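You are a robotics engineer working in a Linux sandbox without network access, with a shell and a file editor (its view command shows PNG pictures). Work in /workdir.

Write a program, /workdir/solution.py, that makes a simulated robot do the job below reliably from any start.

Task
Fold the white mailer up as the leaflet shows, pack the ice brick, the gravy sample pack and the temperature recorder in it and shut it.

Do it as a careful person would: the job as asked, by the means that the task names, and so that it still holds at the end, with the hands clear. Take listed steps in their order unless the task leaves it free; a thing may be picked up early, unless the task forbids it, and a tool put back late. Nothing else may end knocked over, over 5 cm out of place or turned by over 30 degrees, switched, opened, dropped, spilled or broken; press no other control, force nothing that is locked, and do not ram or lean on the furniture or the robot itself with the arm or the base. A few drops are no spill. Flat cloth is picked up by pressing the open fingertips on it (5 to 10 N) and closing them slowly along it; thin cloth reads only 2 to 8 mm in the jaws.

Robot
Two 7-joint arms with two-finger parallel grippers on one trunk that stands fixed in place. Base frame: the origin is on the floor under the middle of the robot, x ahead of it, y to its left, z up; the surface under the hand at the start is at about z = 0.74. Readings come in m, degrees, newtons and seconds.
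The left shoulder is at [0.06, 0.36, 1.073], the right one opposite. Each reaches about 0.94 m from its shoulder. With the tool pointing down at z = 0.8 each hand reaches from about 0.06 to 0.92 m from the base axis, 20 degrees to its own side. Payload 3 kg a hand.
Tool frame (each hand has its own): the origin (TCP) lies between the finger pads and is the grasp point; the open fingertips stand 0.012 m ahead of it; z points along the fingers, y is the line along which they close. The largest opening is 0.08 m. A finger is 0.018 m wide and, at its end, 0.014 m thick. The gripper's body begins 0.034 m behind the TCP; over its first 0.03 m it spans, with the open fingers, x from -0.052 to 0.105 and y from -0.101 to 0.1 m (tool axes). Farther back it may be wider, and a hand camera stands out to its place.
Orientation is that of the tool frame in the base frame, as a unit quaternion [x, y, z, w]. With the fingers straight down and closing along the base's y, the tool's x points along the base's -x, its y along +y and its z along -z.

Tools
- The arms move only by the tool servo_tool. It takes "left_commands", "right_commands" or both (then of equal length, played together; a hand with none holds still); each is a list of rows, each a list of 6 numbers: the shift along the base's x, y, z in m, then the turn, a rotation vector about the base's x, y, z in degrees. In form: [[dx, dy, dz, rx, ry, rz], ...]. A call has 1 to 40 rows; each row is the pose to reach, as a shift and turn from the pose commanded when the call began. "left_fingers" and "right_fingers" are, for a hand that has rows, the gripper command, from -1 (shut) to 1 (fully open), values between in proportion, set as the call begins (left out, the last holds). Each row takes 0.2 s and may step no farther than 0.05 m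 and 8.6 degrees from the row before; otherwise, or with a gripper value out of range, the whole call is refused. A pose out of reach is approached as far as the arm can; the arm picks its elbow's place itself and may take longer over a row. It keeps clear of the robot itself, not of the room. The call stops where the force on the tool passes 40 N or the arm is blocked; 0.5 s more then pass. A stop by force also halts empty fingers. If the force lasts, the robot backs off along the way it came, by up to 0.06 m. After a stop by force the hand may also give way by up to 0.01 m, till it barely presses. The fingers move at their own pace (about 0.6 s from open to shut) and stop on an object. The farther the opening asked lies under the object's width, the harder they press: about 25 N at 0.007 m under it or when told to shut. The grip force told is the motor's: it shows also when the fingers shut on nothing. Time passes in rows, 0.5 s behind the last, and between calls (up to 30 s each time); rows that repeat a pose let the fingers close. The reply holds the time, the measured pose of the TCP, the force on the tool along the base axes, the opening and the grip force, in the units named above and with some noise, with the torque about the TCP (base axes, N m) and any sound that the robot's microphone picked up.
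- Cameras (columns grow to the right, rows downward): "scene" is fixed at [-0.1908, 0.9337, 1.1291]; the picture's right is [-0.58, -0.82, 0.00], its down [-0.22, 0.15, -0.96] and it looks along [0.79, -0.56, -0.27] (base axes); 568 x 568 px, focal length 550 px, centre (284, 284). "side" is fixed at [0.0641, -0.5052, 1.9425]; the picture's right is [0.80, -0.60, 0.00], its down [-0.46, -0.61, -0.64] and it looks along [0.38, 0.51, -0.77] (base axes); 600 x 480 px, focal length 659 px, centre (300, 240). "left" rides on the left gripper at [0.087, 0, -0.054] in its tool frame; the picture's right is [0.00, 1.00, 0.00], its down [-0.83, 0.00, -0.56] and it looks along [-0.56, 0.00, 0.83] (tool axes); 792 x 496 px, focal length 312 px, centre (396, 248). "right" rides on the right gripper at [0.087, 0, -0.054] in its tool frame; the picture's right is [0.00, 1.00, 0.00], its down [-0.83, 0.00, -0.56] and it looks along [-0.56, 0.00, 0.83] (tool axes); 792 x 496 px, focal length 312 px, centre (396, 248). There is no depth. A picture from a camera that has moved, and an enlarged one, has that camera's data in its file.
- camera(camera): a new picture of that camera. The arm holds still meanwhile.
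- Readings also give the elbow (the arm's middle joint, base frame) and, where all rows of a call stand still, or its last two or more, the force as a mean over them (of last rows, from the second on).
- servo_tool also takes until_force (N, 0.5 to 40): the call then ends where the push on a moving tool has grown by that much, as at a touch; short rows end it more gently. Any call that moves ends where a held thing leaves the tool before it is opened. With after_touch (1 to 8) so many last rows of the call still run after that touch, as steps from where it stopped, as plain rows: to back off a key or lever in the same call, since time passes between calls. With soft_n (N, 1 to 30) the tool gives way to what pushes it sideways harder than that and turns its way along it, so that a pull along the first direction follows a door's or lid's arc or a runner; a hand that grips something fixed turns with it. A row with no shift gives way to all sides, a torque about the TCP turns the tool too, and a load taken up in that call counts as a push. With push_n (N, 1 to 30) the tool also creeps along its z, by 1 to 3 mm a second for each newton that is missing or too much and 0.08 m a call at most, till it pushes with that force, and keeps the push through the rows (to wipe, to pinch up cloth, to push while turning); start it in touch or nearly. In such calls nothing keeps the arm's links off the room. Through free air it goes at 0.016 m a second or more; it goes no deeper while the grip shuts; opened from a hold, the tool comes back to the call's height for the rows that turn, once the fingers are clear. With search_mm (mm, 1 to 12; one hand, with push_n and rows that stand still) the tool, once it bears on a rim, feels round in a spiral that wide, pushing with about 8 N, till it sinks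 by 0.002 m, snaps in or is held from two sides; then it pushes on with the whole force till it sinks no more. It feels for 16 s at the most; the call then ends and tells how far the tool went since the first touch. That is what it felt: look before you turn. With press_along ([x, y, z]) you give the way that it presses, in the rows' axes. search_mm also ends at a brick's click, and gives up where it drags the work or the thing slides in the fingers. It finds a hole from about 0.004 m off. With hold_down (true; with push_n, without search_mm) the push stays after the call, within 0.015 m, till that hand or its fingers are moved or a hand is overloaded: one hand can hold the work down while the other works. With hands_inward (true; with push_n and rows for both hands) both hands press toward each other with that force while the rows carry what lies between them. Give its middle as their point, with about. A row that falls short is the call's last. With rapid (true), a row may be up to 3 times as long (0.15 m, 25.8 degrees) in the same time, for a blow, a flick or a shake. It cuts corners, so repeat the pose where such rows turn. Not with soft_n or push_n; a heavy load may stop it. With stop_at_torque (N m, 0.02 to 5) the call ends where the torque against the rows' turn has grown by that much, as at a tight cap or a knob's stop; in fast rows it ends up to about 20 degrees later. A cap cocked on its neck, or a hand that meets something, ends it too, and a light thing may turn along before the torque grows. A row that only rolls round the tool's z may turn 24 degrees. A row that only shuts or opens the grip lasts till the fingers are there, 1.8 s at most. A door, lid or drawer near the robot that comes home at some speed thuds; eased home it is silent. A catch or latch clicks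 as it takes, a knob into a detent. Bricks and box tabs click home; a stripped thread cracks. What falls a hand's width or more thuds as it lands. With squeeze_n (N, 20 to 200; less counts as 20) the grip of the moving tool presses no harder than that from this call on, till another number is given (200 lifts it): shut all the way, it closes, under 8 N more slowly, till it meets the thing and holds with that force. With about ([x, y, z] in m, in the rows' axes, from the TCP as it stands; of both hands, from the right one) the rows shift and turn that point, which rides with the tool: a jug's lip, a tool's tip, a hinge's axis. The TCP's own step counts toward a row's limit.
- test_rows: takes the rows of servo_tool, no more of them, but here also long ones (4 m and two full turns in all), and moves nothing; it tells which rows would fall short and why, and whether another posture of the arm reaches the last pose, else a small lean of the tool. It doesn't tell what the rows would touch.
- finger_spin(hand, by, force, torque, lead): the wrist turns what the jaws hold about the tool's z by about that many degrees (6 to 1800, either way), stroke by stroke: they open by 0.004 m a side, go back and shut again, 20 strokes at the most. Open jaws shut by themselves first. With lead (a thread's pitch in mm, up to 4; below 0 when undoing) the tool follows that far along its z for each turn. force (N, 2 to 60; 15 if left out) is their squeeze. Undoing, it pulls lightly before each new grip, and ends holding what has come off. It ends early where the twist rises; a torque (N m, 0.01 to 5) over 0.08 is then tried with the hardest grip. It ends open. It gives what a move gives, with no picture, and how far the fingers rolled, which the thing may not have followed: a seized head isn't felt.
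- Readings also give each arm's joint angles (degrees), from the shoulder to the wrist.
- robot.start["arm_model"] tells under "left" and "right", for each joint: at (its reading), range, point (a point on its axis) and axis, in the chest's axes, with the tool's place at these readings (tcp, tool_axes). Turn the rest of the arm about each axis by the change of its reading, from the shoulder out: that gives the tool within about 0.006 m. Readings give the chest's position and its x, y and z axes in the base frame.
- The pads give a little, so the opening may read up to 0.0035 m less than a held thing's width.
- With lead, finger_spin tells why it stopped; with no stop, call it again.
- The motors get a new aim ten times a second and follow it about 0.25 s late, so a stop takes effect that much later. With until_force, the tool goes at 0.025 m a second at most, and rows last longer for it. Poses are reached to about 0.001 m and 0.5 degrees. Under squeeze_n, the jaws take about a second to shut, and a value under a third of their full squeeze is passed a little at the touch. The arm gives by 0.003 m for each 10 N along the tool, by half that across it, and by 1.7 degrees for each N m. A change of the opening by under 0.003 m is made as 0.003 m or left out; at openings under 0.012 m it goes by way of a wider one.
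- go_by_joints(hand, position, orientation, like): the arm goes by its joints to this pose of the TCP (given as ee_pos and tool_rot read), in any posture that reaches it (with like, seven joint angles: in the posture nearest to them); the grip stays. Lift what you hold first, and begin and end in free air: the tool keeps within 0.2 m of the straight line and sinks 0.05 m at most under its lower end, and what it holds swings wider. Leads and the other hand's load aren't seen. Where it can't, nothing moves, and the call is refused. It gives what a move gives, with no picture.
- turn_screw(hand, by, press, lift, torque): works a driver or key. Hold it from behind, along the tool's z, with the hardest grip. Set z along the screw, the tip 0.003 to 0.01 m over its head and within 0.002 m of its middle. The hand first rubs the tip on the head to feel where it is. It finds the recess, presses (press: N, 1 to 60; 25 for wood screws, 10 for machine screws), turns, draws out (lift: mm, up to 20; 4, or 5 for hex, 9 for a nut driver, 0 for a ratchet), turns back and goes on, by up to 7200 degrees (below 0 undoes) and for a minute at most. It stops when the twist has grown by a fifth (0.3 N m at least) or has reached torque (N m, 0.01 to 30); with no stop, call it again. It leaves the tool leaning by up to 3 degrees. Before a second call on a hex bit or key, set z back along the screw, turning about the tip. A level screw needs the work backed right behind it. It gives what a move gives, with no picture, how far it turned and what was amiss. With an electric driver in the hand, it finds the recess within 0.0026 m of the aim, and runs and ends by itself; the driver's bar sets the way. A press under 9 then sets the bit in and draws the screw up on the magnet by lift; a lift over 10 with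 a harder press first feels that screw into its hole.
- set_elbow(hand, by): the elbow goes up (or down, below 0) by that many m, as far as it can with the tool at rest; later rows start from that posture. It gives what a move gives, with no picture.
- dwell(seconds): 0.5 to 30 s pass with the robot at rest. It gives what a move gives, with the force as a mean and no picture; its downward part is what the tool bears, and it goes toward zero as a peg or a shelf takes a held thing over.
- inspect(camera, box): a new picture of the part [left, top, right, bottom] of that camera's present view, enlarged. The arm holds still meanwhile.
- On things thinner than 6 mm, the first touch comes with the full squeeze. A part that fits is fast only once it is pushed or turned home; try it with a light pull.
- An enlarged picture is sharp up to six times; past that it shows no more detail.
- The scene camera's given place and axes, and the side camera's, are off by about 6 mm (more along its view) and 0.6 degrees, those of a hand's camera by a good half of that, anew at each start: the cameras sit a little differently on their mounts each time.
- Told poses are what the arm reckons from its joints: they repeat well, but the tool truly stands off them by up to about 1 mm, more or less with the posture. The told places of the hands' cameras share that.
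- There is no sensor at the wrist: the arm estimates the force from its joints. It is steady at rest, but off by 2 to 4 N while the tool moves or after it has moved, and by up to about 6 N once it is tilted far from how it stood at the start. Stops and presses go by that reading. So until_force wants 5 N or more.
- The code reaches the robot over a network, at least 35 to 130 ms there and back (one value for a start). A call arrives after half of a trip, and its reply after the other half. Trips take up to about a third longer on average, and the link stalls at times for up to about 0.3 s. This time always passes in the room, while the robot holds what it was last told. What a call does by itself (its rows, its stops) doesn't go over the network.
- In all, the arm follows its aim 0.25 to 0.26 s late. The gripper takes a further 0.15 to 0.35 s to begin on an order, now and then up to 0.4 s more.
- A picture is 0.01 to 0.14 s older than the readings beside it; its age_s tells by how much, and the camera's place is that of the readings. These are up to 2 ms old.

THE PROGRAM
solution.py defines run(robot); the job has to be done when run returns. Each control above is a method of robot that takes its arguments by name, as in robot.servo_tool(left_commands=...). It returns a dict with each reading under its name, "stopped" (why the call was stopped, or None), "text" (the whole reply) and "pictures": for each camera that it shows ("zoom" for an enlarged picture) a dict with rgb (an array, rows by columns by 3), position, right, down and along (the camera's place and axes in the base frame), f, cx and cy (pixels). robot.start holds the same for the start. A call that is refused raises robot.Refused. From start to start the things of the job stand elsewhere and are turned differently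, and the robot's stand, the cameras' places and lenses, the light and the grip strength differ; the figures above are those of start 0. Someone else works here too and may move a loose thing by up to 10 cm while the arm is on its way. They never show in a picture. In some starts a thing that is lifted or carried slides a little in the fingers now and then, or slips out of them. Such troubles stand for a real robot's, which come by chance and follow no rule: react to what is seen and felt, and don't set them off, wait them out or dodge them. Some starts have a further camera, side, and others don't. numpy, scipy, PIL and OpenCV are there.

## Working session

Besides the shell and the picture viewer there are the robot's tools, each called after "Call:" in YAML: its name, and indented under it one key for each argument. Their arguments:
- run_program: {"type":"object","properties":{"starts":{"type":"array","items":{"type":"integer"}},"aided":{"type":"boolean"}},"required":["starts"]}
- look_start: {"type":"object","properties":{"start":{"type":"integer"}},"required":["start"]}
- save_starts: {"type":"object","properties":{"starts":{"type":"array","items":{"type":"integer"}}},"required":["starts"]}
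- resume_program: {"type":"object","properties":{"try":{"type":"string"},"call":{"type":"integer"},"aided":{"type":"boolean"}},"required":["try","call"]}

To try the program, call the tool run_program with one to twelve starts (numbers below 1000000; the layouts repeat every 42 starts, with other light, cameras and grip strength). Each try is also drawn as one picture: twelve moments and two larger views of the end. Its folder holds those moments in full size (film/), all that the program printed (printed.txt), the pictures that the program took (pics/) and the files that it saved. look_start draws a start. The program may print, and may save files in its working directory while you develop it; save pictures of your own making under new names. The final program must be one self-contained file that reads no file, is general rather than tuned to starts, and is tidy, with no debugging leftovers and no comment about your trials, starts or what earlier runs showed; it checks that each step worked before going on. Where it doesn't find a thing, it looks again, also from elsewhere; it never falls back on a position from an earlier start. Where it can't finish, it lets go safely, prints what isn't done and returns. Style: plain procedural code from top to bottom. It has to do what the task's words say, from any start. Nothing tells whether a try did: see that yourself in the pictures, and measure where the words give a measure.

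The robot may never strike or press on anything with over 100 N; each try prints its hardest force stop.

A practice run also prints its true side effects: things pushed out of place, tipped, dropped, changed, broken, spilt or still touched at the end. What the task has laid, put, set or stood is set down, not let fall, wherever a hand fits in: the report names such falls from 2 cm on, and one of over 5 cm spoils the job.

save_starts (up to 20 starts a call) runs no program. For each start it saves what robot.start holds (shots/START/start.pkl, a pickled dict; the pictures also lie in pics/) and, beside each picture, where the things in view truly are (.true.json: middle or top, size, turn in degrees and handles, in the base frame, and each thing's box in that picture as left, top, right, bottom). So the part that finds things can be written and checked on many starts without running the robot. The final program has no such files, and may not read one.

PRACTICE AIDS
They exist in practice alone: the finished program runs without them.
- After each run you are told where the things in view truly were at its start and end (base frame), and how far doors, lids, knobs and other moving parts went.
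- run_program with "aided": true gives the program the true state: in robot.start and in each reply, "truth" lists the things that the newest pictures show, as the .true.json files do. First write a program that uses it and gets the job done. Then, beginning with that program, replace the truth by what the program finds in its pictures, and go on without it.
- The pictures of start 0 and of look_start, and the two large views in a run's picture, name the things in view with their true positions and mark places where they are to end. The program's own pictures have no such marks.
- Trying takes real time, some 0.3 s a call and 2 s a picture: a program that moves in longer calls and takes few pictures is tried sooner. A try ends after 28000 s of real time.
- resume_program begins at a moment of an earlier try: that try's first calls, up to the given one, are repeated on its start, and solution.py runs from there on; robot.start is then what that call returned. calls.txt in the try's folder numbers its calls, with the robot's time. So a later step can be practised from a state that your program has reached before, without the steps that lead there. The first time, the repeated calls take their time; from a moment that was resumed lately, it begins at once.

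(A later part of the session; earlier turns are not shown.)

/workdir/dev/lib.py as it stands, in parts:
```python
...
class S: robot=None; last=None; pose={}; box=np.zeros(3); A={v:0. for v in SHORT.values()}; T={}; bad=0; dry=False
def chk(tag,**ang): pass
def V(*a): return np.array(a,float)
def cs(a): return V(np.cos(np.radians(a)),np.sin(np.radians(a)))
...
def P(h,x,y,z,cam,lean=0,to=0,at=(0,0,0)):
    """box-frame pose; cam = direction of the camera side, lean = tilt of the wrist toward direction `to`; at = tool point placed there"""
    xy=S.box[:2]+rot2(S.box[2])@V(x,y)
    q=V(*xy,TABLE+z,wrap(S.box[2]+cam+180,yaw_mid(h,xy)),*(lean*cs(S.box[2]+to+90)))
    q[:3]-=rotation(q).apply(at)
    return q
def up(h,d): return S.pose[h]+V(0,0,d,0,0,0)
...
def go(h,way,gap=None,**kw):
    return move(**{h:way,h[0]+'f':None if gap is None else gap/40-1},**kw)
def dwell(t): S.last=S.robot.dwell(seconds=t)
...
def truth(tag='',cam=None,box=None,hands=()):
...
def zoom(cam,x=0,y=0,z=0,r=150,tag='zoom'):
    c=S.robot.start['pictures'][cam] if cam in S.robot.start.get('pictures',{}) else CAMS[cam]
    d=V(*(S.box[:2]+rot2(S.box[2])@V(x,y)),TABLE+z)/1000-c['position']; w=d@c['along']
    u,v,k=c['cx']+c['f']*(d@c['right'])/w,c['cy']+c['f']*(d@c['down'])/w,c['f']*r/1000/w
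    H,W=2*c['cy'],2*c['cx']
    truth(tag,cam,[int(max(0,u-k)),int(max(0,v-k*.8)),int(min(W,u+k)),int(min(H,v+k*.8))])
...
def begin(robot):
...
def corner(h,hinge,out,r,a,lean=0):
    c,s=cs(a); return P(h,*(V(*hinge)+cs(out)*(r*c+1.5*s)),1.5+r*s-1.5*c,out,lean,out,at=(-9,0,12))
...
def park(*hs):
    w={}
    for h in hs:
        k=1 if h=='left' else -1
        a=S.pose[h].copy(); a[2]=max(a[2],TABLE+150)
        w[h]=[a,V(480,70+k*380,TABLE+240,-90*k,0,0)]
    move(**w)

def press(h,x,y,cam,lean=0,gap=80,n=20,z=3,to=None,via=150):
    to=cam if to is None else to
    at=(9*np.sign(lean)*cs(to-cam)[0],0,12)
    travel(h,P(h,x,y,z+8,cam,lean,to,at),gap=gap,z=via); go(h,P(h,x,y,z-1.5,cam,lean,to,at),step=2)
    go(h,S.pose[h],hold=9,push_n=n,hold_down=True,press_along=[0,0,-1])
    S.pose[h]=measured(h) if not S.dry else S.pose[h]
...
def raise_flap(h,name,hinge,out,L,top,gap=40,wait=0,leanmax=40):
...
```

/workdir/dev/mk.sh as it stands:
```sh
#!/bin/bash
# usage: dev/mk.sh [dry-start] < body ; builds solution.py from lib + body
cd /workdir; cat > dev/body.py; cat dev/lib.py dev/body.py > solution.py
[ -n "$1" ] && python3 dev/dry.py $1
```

Call:
run_program:
  starts: [13]
  aided: true

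```text
start 13: the program ran to its end; ended at 89 s after 54 calls; force stops 7, the hardest at 63 N; side effects: none; picture: runs/032_start13/film.png
truly, at the start (base frame, m): white mailer middle [0.509, 0.205, 0.741], turned -91.0 degrees; ice brick middle [0.441, -0.219, 0.748], turned 154.0 degrees; white mailer inside top [0.513, 0.205, 0.743], turned -91.0 degrees; gravy sample pack middle [0.604, -0.243, 0.748], turned 106.0 degrees; temperature recorder middle [0.697, -0.028, 0.748], turned -155.0 degrees; white mailer left back ear middle [0.604, 0.324, 0.741], turned to 0.0 degrees (shut 90.0, open 0.0); white mailer left outer wall middle [0.512, 0.338, 0.741], turned to -0.0 degrees (shut 90.0, open 0.0); white mailer left wall top middle [0.512, 0.376, 0.741], turned to 0.0 degrees (shut 90.0, open 0.0); white mailer left lid wing middle [0.697, 0.314, 0.741], turned to 0.0 degrees (shut 90.0, open 0.0); white mailer left inner wall middle [0.513, 0.413, 0.741], turned to 0.0 degrees (shut 90.0, open 0.0); white mailer back wall middle [0.603, 0.203, 0.741], turned to -0.0 degrees (shut 90.0, open 0.0); white mailer lid middle [0.695, 0.201, 0.741], turned to -0.0 degrees (shut 90.0, open 0.0); white mailer right inner wall middle [0.505, -0.003, 0.741], turned to 0.0 degrees (shut 90.0, open 0.0); white mailer left front ear middle [0.419, 0.328, 0.741], turned to -0.0 degrees (shut 90.0, open 0.0); white mailer right wall top middle [0.506, 0.034, 0.741], turned to 0.0 degrees (shut 90.0, open 0.0); white mailer front wall middle [0.416, 0.207, 0.741], turned to 0.0 degrees (shut 90.0, open 0.0)
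truly, at the end (base frame, m): white mailer middle [0.544, 0.201, 0.742], turned -89.0 degrees; ice brick middle [0.441, -0.219, 0.748], turned 154.0 degrees; white mailer inside top [0.548, 0.201, 0.743], turned -89.0 degrees; gravy sample pack middle [0.604, -0.243, 0.748], turned 106.0 degrees; temperature recorder middle [0.697, -0.028, 0.748], turned -155.0 degrees; white mailer front wall middle [0.451, 0.199, 0.744], turned to 5.0 degrees (shut 90.0, open 0.0); white mailer right front ear middle [0.455, 0.078, 0.745], turned to 0.4 degrees (shut 90.0, open 0.0); white mailer right outer wall middle [0.547, 0.068, 0.742], turned to 0.1 degrees (shut 90.0, open 0.0); white mailer right wall top middle [0.548, 0.03, 0.742], turned to -0.1 degrees (shut 90.0, open 0.0); white mailer left front ear middle [0.45, 0.321, 0.744], turned to 0.0 degrees (shut 90.0, open 0.0); white mailer back wall middle [0.638, 0.203, 0.742], turned to -0.0 degrees (shut 90.0, open 0.0); white mailer right inner wall middle [0.548, -0.007, 0.742], turned to -0.1 degrees (shut 90.0, open 0.0); white mailer right back ear middle [0.639, 0.082, 0.742], turned to 0.2 degrees (shut 90.0, open 0.0); white mailer left outer wall middle [0.541, 0.334, 0.742], turned to 0.2 degrees (shut 90.0, open 0.0); white mailer left wall top middle [0.541, 0.372, 0.742], turned to -0.1 degrees (shut 90.0, open 0.0); white mailer left back ear middle [0.634, 0.324, 0.742], turned to 0.5 degrees (shut 90.0, open 0.0)
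truly, parts that move: white mailer left back ear turns from 90 (shut) to 0 (open) degrees: 0 at the start, 0 to 0.5 on the way, 0.5 at the end; white mailer left outer wall turns from 90 (shut) to 0 (open) degrees: -0 at the start, -0 to 0.2 on the way, 0.2 at the end; white mailer left wall top turns from 90 (shut) to 0 (open) degrees: 0 at the start, -0.1 to 0 on the way, -0.1 at the end; white mailer left lid wing turns from 90 (shut) to 0 (open) degrees: 0 at the start, 0 to 0 on the way, 0 at the end; white mailer left inner wall turns from 90 (shut) to 0 (open) degrees: 0 at the start, 0 to 0 on the way, 0 at the end; white mailer back wall turns from 90 (shut) to 0 (open) degrees: -0 at the start, -0.1 to -0 on the way, -0 at the end; white mailer lid turns from 90 (shut) to 0 (open) degrees: -0 at the start, -0 to -0 on the way, -0 at the end; white mailer right inner wall turns from 90 (shut) to 0 (open) degrees: 0 at the start, -0.1 to 0 on the way, -0.1 at the end
```

```bash
cd /workdir && cat $(ls -d runs/*|tail -1)/log.txt
```

```text
[begin]  M(509,205,1) th-1 tilt0
[zoom]  M(509,205,1) th-1 tilt0
[ press]  M(509,205,1) th-1 tilt0 l box[-90.2 -40.3  13.4] e[ 0.6 -0.3 -1.6] F[-4.5  3.4 20.3] g79.6
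   tilt [ 0.  -0.2 -1. ]
[  g73 a13]  M(512,205,1) th-1 tilt0 l box[-89.3 -41.   18.9] e[ 1.1 -0.9 -3.2] F[-9.1  0.9 26.9] g71.2
  stopped: stopped in row 3 (left hand): the force on the tool passed its limit at 40  of 3 l box[-85.9 -41.4  22.8] e[-2.5 -1.4 -7.5] F[-1.7  0.4  4.1] g72.4 r box[ -23.2 -516.1  239.8] e[-0.2 -0.6 -0.2] F[-0.2  1.1  0.3] g80.0
[  g70 a26]  M(514,205,1) th-1 tilt0 l box[-87.9 -41.4  22.8] e[0. 0. 0.] F[-1.7  0.4  4.1] g72.4
[ dw]  M(514,205,1) th-1 tilt0
[zoom]  M(514,205,1) th-1 tilt0
[zoom]  M(514,205,2) th-1 tilt0
[ press]  M(515,204,1) th-1 tilt0 l box[-91.6 -39.1  13.6] e[ 0.2 -0.1 -1.4] F[-5.7  5.1 22.5] g79.6
   tilt [ 0.2  0.1 -1. ]
  stopped: stopped in row 1 (left hand): the force on the tool passed its limit at 40  of 2 l box[-91.5 -38.9  13.9] e[ 0.3  0.1 -1.1] F[0.5 0.5 1.2] g69.6 r box[ -26.3 -514.9  239.7] e[-0.1  0.2 -0.1] F[-0.8  1.5 -0.4] g80.0
[  g70 a26]  M(520,204,1) th0 tilt0 l box[-88.4 -38.9  25.6] e[ 0.7 -0.4 -4.7] F[-12.3   2.9  29.6] g67.5
[ dw]  M(521,204,1) th0 tilt0
[zoom]  M(521,204,1) th0 tilt0
  stopped: stopped in row 2 (left hand): the force on the tool passed its limit at 40  of 3 l box[-88.7 -38.9  28.9] e[ 1.4 -0.4 -6.4] F[-3.1  1.1  7.4] g79.4 r box[ -41.2 -514.5  239.8] e[ 0.1 -0.1  0.1] F[ 0.5  2.  -1.2] g80.0
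[zoom]  M(522,204,2) th0 tilt0
[ press]  M(522,203,1) th0 tilt0 l box[-90.9 -38.9  13.9] e[-0.2  0.1 -1.1] F[-6.   5.  22.9] g79.1
   tilt [-0.2 -0.1 -0.7]
[  g73 a25]  M(525,202,1) th0 tilt0 l box[-84.  -39.4  26.2] e[ 0.9 -0.4 -4.4] F[-10.3   2.4  27.6] g71.3
[  g69 a42]  M(525,202,1) th0 tilt0 l box[-74.4 -39.8  35.3] e[-0.8  0.2 -4. ] F[-13.1   3.7  32.1] g66.2
  stopped: stopped in row 3 (left hand): the force on the tool passed its limit at 40  of 3 l box[-65.5 -40.   41.3] e[-0.1  0.  -3.1] F[-3.6 -0.6  7.8] g63.4 r box[ -45.3 -512.7  239.8] e[-0.1 -0.2  0. ] F[-0.4  0.   0.2] g80.0
[  g64 a56]  M(526,202,1) th0 tilt0 l box[-66.5 -40.   41.3] e[0. 0. 0.] F[-3.6 -0.6  7.8] g63.4
[ dw]  M(526,202,1) th0 tilt0
[zoom]  M(526,202,1) th0 tilt0
[zoom]  M(530,201,2) th0 tilt0
[ press]  M(531,201,1) th0 tilt0 l box[-92.3 -40.3  13.4] e[-0.6 -0.3 -1.6] F[-7.9  2.4 23.1] g79.4
   tilt [ 0.3 -0.1 -1.2]
[  g70 a45]  M(534,201,1) th0 tilt0 F=5 l box[-75.3 -40.7  37.3] e[-1.8 -0.7 -3.7] F[-15.2   2.   29.6] g67.1
  stopped: stopped in row 4 (left hand): the force on the tool passed its limit at 45  of 4 l box[-66.  -41.   41.5] e[-3.4 -1.  -4. ] F[-1.3 -0.4  4.9] g61.4 r box[ -54.  -511.7  239. ] e[ 0.3  0.  -0.8] F[ 0.5  0.9 -1.2] g80.0
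[  g62 a60]  M(536,202,1) th0 tilt0 F=5 l box[-68.  -42.   41.5] e[0. 0. 0.] F[-1.3 -0.4  4.9] g61.4
  stopped: stopped in row 2 (left hand): the force on the tool passed its limit at 63  of 5 l box[-64.4 -43.4  42.4] e[-8.9 -3.4 -3.3] F[ 2.8 -2.9 -0.5] g53.8 r box[ -55.  -512.8  238.7] e[ 1.  -0.1 -0.3] F[ 2.   0.3 -1.6] g80.0
[  g54 a75]  M(540,202,1) th1 tilt0 F=5 l box[-69.1 -42.2  42.4] e[0. 0. 0.] F[ 2.8 -2.9 -0.5] g53.8
  stopped: stopped in row 2 (left hand): the force on the tool passed its limit at 50  of 9 l box[-65.3 -41.7  45.7] e[-19.6  -2.   -1.9] F[ 0.6 -0.3  0.2] g43.8 r box[ -69.3 -511.1  238.9] e[-1.4  0.6  0.2] F[ 1.2  0.6 -0.8] g80.0
[  g44 a90]  M(544,201,2) th1 tilt0 F=5 l box[-69.3 -40.6  45.7] e[0. 0. 0.] F[ 0.6 -0.3  0.2] g43.8
[ dw]  M(544,201,1) th1 tilt0 F=5
[zoom]  M(544,201,1) th1 tilt0 F=5
[zoom]  M(544,201,2) th1 tilt0 F=5
```

```bash
cd /workdir
dev/mk.sh 3 <<'EOF' | grep -v "tip.*base"
def run(robot):
    begin(robot); L,R=HANDS; park(L,R)
    zoom('side',0,0,0,220)
    press(L,15,40,0,lean=17,n=28)
    raise_flap(R,'F',(-58.9,-55),180,68.8,110,gap=30,wait=6)
    def G(phi,f,r=50,dz=0):
        e=V(58.9,1.5)+118*cs(180-phi); d=180-phi-f; e=e+r*cs(d)
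        return P(R,e[0],-70,e[1]+dz,-90,90-d,0)
    a=65
    go(L,up(L,20),step=5); press(L,200,50,0,lean=15,n=28,gap=40,via=60)
    go(R,up(R,40),gap=50); go(R,G(0,a,95),step=25); go(R,G(0,a),step=8); chk('pre',F=a); go(R,S.pose[R],gap=0,hold=4); truth('pinch',hands=[R])
    f=lambda p: 65-55*min(1,p/100)
    for p in (30,60,90,115):
        go(R,[G(x,f(x)) for x in np.linspace(p-25,p,6)],step=15,hold=2); truth(p,hands=[L,R])
    dwell(8); zoom('scene',60,0,60,250); zoom('side',0,0,0,220)
    go(R,[G(x,f(x)) for x in np.linspace(110,65,10)],step=15); truth('back',hands=[L,R])
    go(L,up(L,15),step=5); park(L)
    go(R,[G(x,f(x)) for x in np.linspace(60,0,13)],step=15); truth('down',hands=[R])
    go(R,S.pose[R],gap=50,hold=3); go(R,G(0,a,95),step=15); zoom('side',0,0,0,220)
    press(R,0,-210,-90,lean=12,n=30)
    C=lambda a: corner(L,(58.9,-40),0,55,a,lean=max(15,min(47,138-a)))
    q=C(62); go(L,[q+V(*(120*cs(S.box[2])),200,0,0,0),q+V(*(120*cs(S.box[2])),10,0,0,0),q],gap=0); chk('pre',B=65,F=50)
    for a in (80,100,120,135,150):
        go(L,[C(x) for x in np.linspace(a-15,a,5)],step=8,hold=2); truth(a,hands=[R,L]); chk(a,B=a)
    dwell(15); zoom('scene',0,0,60,250); zoom('side',0,0,0,220)
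    go(L,[C(x) for x in np.linspace(145,70,16)],step=15,hold=2); truth('rest',hands=[R])
EOF
```

```text
  chk top right tip1/F:0 tip-1/F:0
  chk pre left tip1/lid:-1 tip-1/lid:-1 tip-1/Lw:2
  chk pre left tip1/B:3 tip-1/B:3 aux/lid:-11
  chk pre right tip1/Ri:-1 tip-1/Ri:-1
  chk 80 left tip1/B:0 tip-1/B:0 aux/lid:-0
  chk 80 right tip1/Ri:-1 tip-1/Ri:-1
  chk 100 left tip1/B:0 tip-1/B:0
  chk 100 right tip1/Ri:-1 tip-1/Ri:-1
  chk 120 left tip1/B:0 tip-1/B:0
  chk 120 right tip1/Ri:-1 tip-1/Ri:-1
  chk 135 left tip1/B:0 tip-1/B:0
  chk 135 right tip1/Ri:-1 tip-1/Ri:-1
  chk 150 left tip1/B:0 tip-1/B:0
  chk 150 right tip1/Ri:-1 tip-1/Ri:-1
!! go(R,[G(x,f(x)) for x in np.linspace(p-25,p,6)],st {'right reach': (-141, 'row 7 [  51.   69.  -10.   35.   -1.  100. -110.]'), 'arm': (-9, 'j6/l7 row 7/8'), 'hand': (6, 'body/body2 row 6/8')}
!! go(R,[G(x,f(x)) for x in np.linspace(110,65,10)],s {'right reach': (-118, 'row 0 [  50.   68.  -10.   35.   -0.   99. -110.]'), 'arm': (-5, 'j6/l7 row 0/10')}
!! press(R,0,-210,-90,lean=12,n=30) {'right reach': (-7, 'row 9 [  26.   81.   10.   33.   -0.   73. -125.]')}
!! go(L,[C(x) for x in np.linspace(a-15,a,5)],step=8, {'arm': (2, 'j6/j6 row 6/7')}
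!! go(L,[C(x) for x in np.linspace(145,70,16)],step=1 {'arm': (4, 'j6/j6 row 0/18')}
dry done 42 calls
```

```bash
cd /workdir && ls && cat dev/lib.py && cat dev/body.py && cat dev/mk.sh
```

```text
dev
pics
runs
shots
solution.py
start0
summ.py
import numpy as np
from scipy.spatial.transform import Rotation as Rot
np.set_printoptions(precision=1,suppress=True,linewidth=200)
DOWN=Rot.from_quat([0,1,0,0]); HANDS=('left','right'); TABLE=740.
SHORT={'left outer wall':'Lo','left wall top':'Lt','left inner wall':'Li','right outer wall':'Ro','right wall top':'Rt','right inner wall':'Ri','front wall':'F','back wall':'B','lid':'lid','tuck flap':'tuck','left front ear':'LFe','left back ear':'LBe','right front ear':'RFe','right back ear':'RBe','left lid wing':'Lw','right lid wing':'Rw'}
class S: robot=None; last=None; pose={}; box=np.zeros(3); A={v:0. for v in SHORT.values()}; T={}; bad=0; dry=False
def chk(tag,**ang): pass
def V(*a): return np.array(a,float)
def cs(a): return V(np.cos(np.radians(a)),np.sin(np.radians(a)))
def rot2(a): c,s=cs(a); return np.array([[c,-s],[s,c]])
def wrap(a,mid=0): return (a-mid+180)%360-180+mid
def rotation(q): return Rot.from_rotvec([q[4],q[5],0],degrees=True)*Rot.from_euler('z',q[3],degrees=True)*DOWN
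def yaw_mid(h,p): return np.degrees(np.arctan2(p[1]-(360 if h=='left' else -360),p[0]-60))+(-45 if h=='left' else 45)
def measured(h):
    p=np.array(S.last[h+'_ee_pos'])*1000; R=Rot.from_quat(S.last[h+'_tool_rot'])*DOWN.inv()
    u=R.apply([0,0,1]); ax=np.cross([0,0,1],u); n=np.linalg.norm(ax)
    t=ax/max(n,1e-9)*np.degrees(np.arctan2(n,u[2]))
    yaw=(Rot.from_rotvec(t,degrees=True).inv()*R).as_rotvec(degrees=True)[2]
    return V(*p,wrap(yaw,S.pose[h][3] if h in S.pose else yaw_mid(h,p)),t[0],t[1])
def P(h,x,y,z,cam,lean=0,to=0,at=(0,0,0)):
    """box-frame pose; cam = direction of the camera side, lean = tilt of the wrist toward direction `to`; at = tool point placed there"""
    xy=S.box[:2]+rot2(S.box[2])@V(x,y)
    q=V(*xy,TABLE+z,wrap(S.box[2]+cam+180,yaw_mid(h,xy)),*(lean*cs(S.box[2]+to+90)))
    q[:3]-=rotation(q).apply(at)
    return q
def up(h,d): return S.pose[h]+V(0,0,d,0,0,0)
def shift(h,x,y,z=0): return S.pose[h]+V(*(rot2(S.box[2])@V(x,y)),z,0,0,0)
def move(step=40,turn=8,hold=0,lf=None,rf=None,**kw):
    ways={h:np.atleast_2d(kw.pop(h)) for h in HANDS if h in kw}
    cur={h:S.pose[h] for h in ways}; seq={h:[] for h in ways}
    for k in range(max(len(w) for w in ways.values())):
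        nxt={h:w[min(k,len(w)-1)] for h,w in ways.items()}
        n=max(1,*(int(np.ceil(max(np.linalg.norm((nxt[h]-cur[h])[:3])/step,np.linalg.norm((nxt[h]-cur[h])[3:])/turn)-1e-6)) for h in ways))
        for h in ways: seq[h]+=[cur[h]+(nxt[h]-cur[h])*i/n for i in range(1,n+1)]
        cur=nxt
    for h in ways: seq[h]+=[seq[h][-1]]*hold
    for a in range(0,len(seq[h]),40):
        args=dict(kw)
        for h in ways:
            R0=rotation(S.pose[h]).inv()
            args[h+'_commands']=[[float(x) for x in (*((q-S.pose[h])[:3]/1000),*(rotation(q)*R0).as_rotvec(degrees=True))] for q in seq[h][a:a+40]]
        if lf is not None: args['left_fingers']=lf
        if rf is not None: args['right_fingers']=rf
        S.last=S.robot.servo_tool(**args)
        for h in ways: S.pose[h]=seq[h][a:a+40][-1]
        extra=[l for l in S.last['text'].split('\n') if not l.startswith(('time_s','left_','right_','chest','left joints','right joints','stopped in','stops so far'))]
        if extra: print('  text:',str(extra).replace('out of reach, approached as far as the arm can','OOR')[:170])
        short=[h for h in ways if h+' hand out of reach' in S.last['text']]
        if S.last['stopped'] or short:
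            if S.last['stopped']: print('  stopped:',S.last['stopped'][:75],'of',len(seq[h]),*(st(k) for k in HANDS))
            for h in (HANDS if S.last['stopped'] and 'limit' in S.last['stopped'] else ways if S.last['stopped'] else short): S.pose[h]=measured(h)
            S.bad+=bool(short)
            if S.bad>2: raise SystemExit
            return False
    return True
def go(h,way,gap=None,**kw):
    return move(**{h:way,h[0]+'f':None if gap is None else gap/40-1},**kw)
def dwell(t): S.last=S.robot.dwell(seconds=t)
def other(h): return HANDS[h=='left']
def st(h):
    m=measured(h); b=rot2(-S.box[2])
    return f"{h[0]} box{V(*(b@(m[:2]-S.box[:2])),m[2]-TABLE)} e{(m-S.pose[h])[:3]} F{np.array(S.last[h+'_contact_force'])} g{S.last[h+'_finger_gap']*1000:.1f}"
def truth(tag='',cam=None,box=None,hands=()):
    if cam: S.last=S.robot.camera(camera=cam) if box is None else S.robot.inspect(camera=cam,box=box)
    o=''
    for t in S.last.get('truth',[]):
        n=t['name'].replace('white mailer ',''); S.T[n]=t
        if n in SHORT:
            S.A[SHORT[n]]=t['now']; o+=f" {SHORT[n]}={t['now']:.0f}" if abs(t['now'])>1.5 else ''
        if n=='white mailer':
            S.box=V(t['centre'][0]*1000,t['centre'][1]*1000,wrap(t['yaw']+90,S.box[2])); o=f" M({S.box[0]:.0f},{S.box[1]:.0f},{t['centre'][2]*1000-740:.0f}) th{S.box[2]:.0f} tilt{t['tilt']}"+o
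    if tag: print(f"[{tag}]",o,*(st(h) for h in hands))
def zoom(cam,x=0,y=0,z=0,r=150,tag='zoom'):
    c=S.robot.start['pictures'][cam] if cam in S.robot.start.get('pictures',{}) else CAMS[cam]
    d=V(*(S.box[:2]+rot2(S.box[2])@V(x,y)),TABLE+z)/1000-c['position']; w=d@c['along']
    u,v,k=c['cx']+c['f']*(d@c['right'])/w,c['cy']+c['f']*(d@c['down'])/w,c['f']*r/1000/w
    H,W=2*c['cy'],2*c['cx']
    truth(tag,cam,[int(max(0,u-k)),int(max(0,v-k*.8)),int(min(W,u+k)),int(min(H,v+k*.8))])
CAMS={}
def begin(robot):
    import sys
    sys.stdout=open('log.txt','w',buffering=1)
    S.robot=robot; S.last=robot.start; S.pose={}; S.bad=0
    for h in HANDS: S.pose[h]=measured(h)
    for c in('scene','side'):
        if c not in robot.start.get('pictures',{}):
            S.last=robot.camera(camera=c); CAMS[c]=S.last['pictures'][c]
    truth('begin')
def travel(h,q,z=150,**kw):
    a=S.pose[h].copy(); b=q.copy(); a[2]=b[2]=max(a[2],b[2],TABLE+z)
    c=q.copy(); c[2]=min(b[2],q[2]+25)
    return go(h,[a,b,c]+[c+(q-c)*t for t in (.4,.7,.9,1)],**kw)
def hold_floor(h,x,y,cam,lean=0,gap=0,depth=4,to=None):
    to=cam if to is None else to
    at=(9*np.sign(lean)*cs(to-cam)[0],0,12)
    travel(h,P(h,x,y,10,cam,lean,to,at),gap=gap); go(h,P(h,x,y,3-depth,cam,lean,to,at),step=2)
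def lift_flap(h,hinge,out,L,to=55,z0=-0.7,over=3):
    def tip(r,a,dz=0): c,s=cs(a); return P(h,*(V(*hinge)+cs(out)*(r*c-over-min(a,30)*.05)),dz+r*s,out,at=(-9,0,12))
    travel(h,tip(L+over+5,0,6),gap=0); go(h,tip(L+over+5,0,z0),step=1.5); print('  down',st(h))
    go(h,tip(L,0,z0),step=1); print('  push',st(h))
    go(h,[tip(L,a) for a in np.linspace(0,8,5)]); truth('  lift8',hands=[h])
    go(h,[tip(L,a) for a in np.linspace(8,to,14)[1:]])
def corner(h,hinge,out,r,a,lean=0):
    c,s=cs(a); return P(h,*(V(*hinge)+cs(out)*(r*c+1.5*s)),1.5+r*s-1.5*c,out,lean,out,at=(-9,0,12))
def pinch(h,hinge,out,r,a,side=1):
    c,s=cs(a); return P(h,*(V(*hinge)+cs(out)*r*c),1.5+r*s,out+90*side,90-a,out)
def park(*hs):
    w={}
    for h in hs:
        k=1 if h=='left' else -1
        a=S.pose[h].copy(); a[2]=max(a[2],TABLE+150)
        w[h]=[a,V(480,70+k*380,TABLE+240,-90*k,0,0)]
    move(**w)

def press(h,x,y,cam,lean=0,gap=80,n=20,z=3,to=None,via=150):
    to=cam if to is None else to
    at=(9*np.sign(lean)*cs(to-cam)[0],0,12)
    travel(h,P(h,x,y,z+8,cam,lean,to,at),gap=gap,z=via); go(h,P(h,x,y,z-1.5,cam,lean,to,at),step=2)
    go(h,S.pose[h],hold=9,push_n=n,hold_down=True,press_along=[0,0,-1])
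    S.pose[h]=measured(h) if not S.dry else S.pose[h]
def edge_pose(h,hinge,out,L,a,depth=0,lean=0,over=0,radial=True):
    """finger's inner side face on the flap's end at angle a, tip `depth` below its lower corner"""
    c,s=cs(a); d=V(L*c+1.5*s,1.5+L*s-1.5*c)-over*(V(c,s) if radial else V(1,0))
    return P(h,*(V(*hinge)+cs(out)*d[0]),d[1],out,lean,out,at=(-9,0,12-depth))
def raise_flap(h,name,hinge,out,L,top,gap=40,wait=0,leanmax=40):
    E=lambda a,depth=0,lean=0,over=0,radial=True: edge_pose(h,hinge,out,L,a,depth,lean,over,radial)
    travel(h,E(0,-5,0,-7),gap=gap); go(h,E(0,.7,0,-7),step=1.2)
    go(h,E(0,.7,0,4),step=1.5)
    go(h,[E(a,.7+a*.02,0,4) for a in np.linspace(0,26,10)],hold=5); truth(' s1',hands=[h])
    go(h,E(26,.7,0,-20),step=4); truth(' rest')
    a0=6 if S.dry else S.A[name]; d0=L*np.sin(np.radians(a0))-1.5
    go(h,[E(a0,d0-4,0,-9),E(a0,d0,0,-6)],step=3)
    go(h,[E(a0,d0,0,x,False) for x in np.linspace(-5,3,6)]+[E(a,d0,(a-a0)*.4,3,False) for a in np.linspace(a0,40,10)]+[E(a,d0+(13-d0)*(a-40)/30,(a-a0)*.4,3*(70-a)/30,False) for a in np.linspace(40,70,8)[1:]])
    C=lambda a: corner(h,hinge,out,L-13,a,lean=min(leanmax,25+(a-70)*.3))
    go(h,[C(a) for a in np.arange(75,top+1,5)],hold=2); chk('top',**{name:top})
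    if wait: dwell(wait)
    truth(' top',hands=[h])
    go(h,[C(a) for a in np.arange(top,max(60,top*.45),-10)]); go(h,S.pose[h]+V(*(25*cs(S.box[2]+out)),10,0,0,0),step=15); truth(' rest')
def run(robot):
    begin(robot); L,R=HANDS; park(L,R)
    zoom('side',0,0,0,220)
    press(L,15,40,0,lean=17,n=28)
    raise_flap(R,'F',(-58.9,-55),180,68.8,110,gap=30,wait=6)
    def G(phi,f,r=50,dz=0):
        e=V(58.9,1.5)+118*cs(180-phi); d=180-phi-f; e=e+r*cs(d)
        return P(R,e[0],-70,e[1]+dz,-90,90-d,0)
    a=65
    go(L,up(L,20),step=5); press(L,200,50,0,lean=15,n=28,gap=40,via=60)
    go(R,up(R,40),gap=50); go(R,G(0,a,95),step=25); go(R,G(0,a),step=8); chk('pre',F=a); go(R,S.pose[R],gap=0,hold=4); truth('pinch',hands=[R])
    f=lambda p: 65-55*min(1,p/100)
    for p in (30,60,90,115):
        go(R,[G(x,f(x)) for x in np.linspace(p-25,p,6)],step=15,hold=2); truth(p,hands=[L,R])
    dwell(8); zoom('scene',60,0,60,250); zoom('side',0,0,0,220)
    go(R,[G(x,f(x)) for x in np.linspace(110,65,10)],step=15); truth('back',hands=[L,R])
    go(L,up(L,15),step=5); park(L)
    go(R,[G(x,f(x)) for x in np.linspace(60,0,13)],step=15); truth('down',hands=[R])
    go(R,S.pose[R],gap=50,hold=3); go(R,G(0,a,95),step=15); zoom('side',0,0,0,220)
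    press(R,0,-210,-90,lean=12,n=30)
    C=lambda a: corner(L,(58.9,-40),0,55,a,lean=max(15,min(47,138-a)))
    q=C(62); go(L,[q+V(*(120*cs(S.box[2])),200,0,0,0),q+V(*(120*cs(S.box[2])),10,0,0,0),q],gap=0); chk('pre',B=65,F=50)
    for a in (80,100,120,135,150):
        go(L,[C(x) for x in np.linspace(a-15,a,5)],step=8,hold=2); truth(a,hands=[R,L]); chk(a,B=a)
    dwell(15); zoom('scene',0,0,60,250); zoom('side',0,0,0,220)
    go(L,[C(x) for x in np.linspace(145,70,16)],step=15,hold=2); truth('rest',hands=[R])
#!/bin/bash
# usage: dev/mk.sh [dry-start] < body ; builds solution.py from lib + body
cd /workdir; cat > dev/body.py; cat dev/lib.py dev/body.py > solution.py
[ -n "$1" ] && python3 dev/dry.py $1
```

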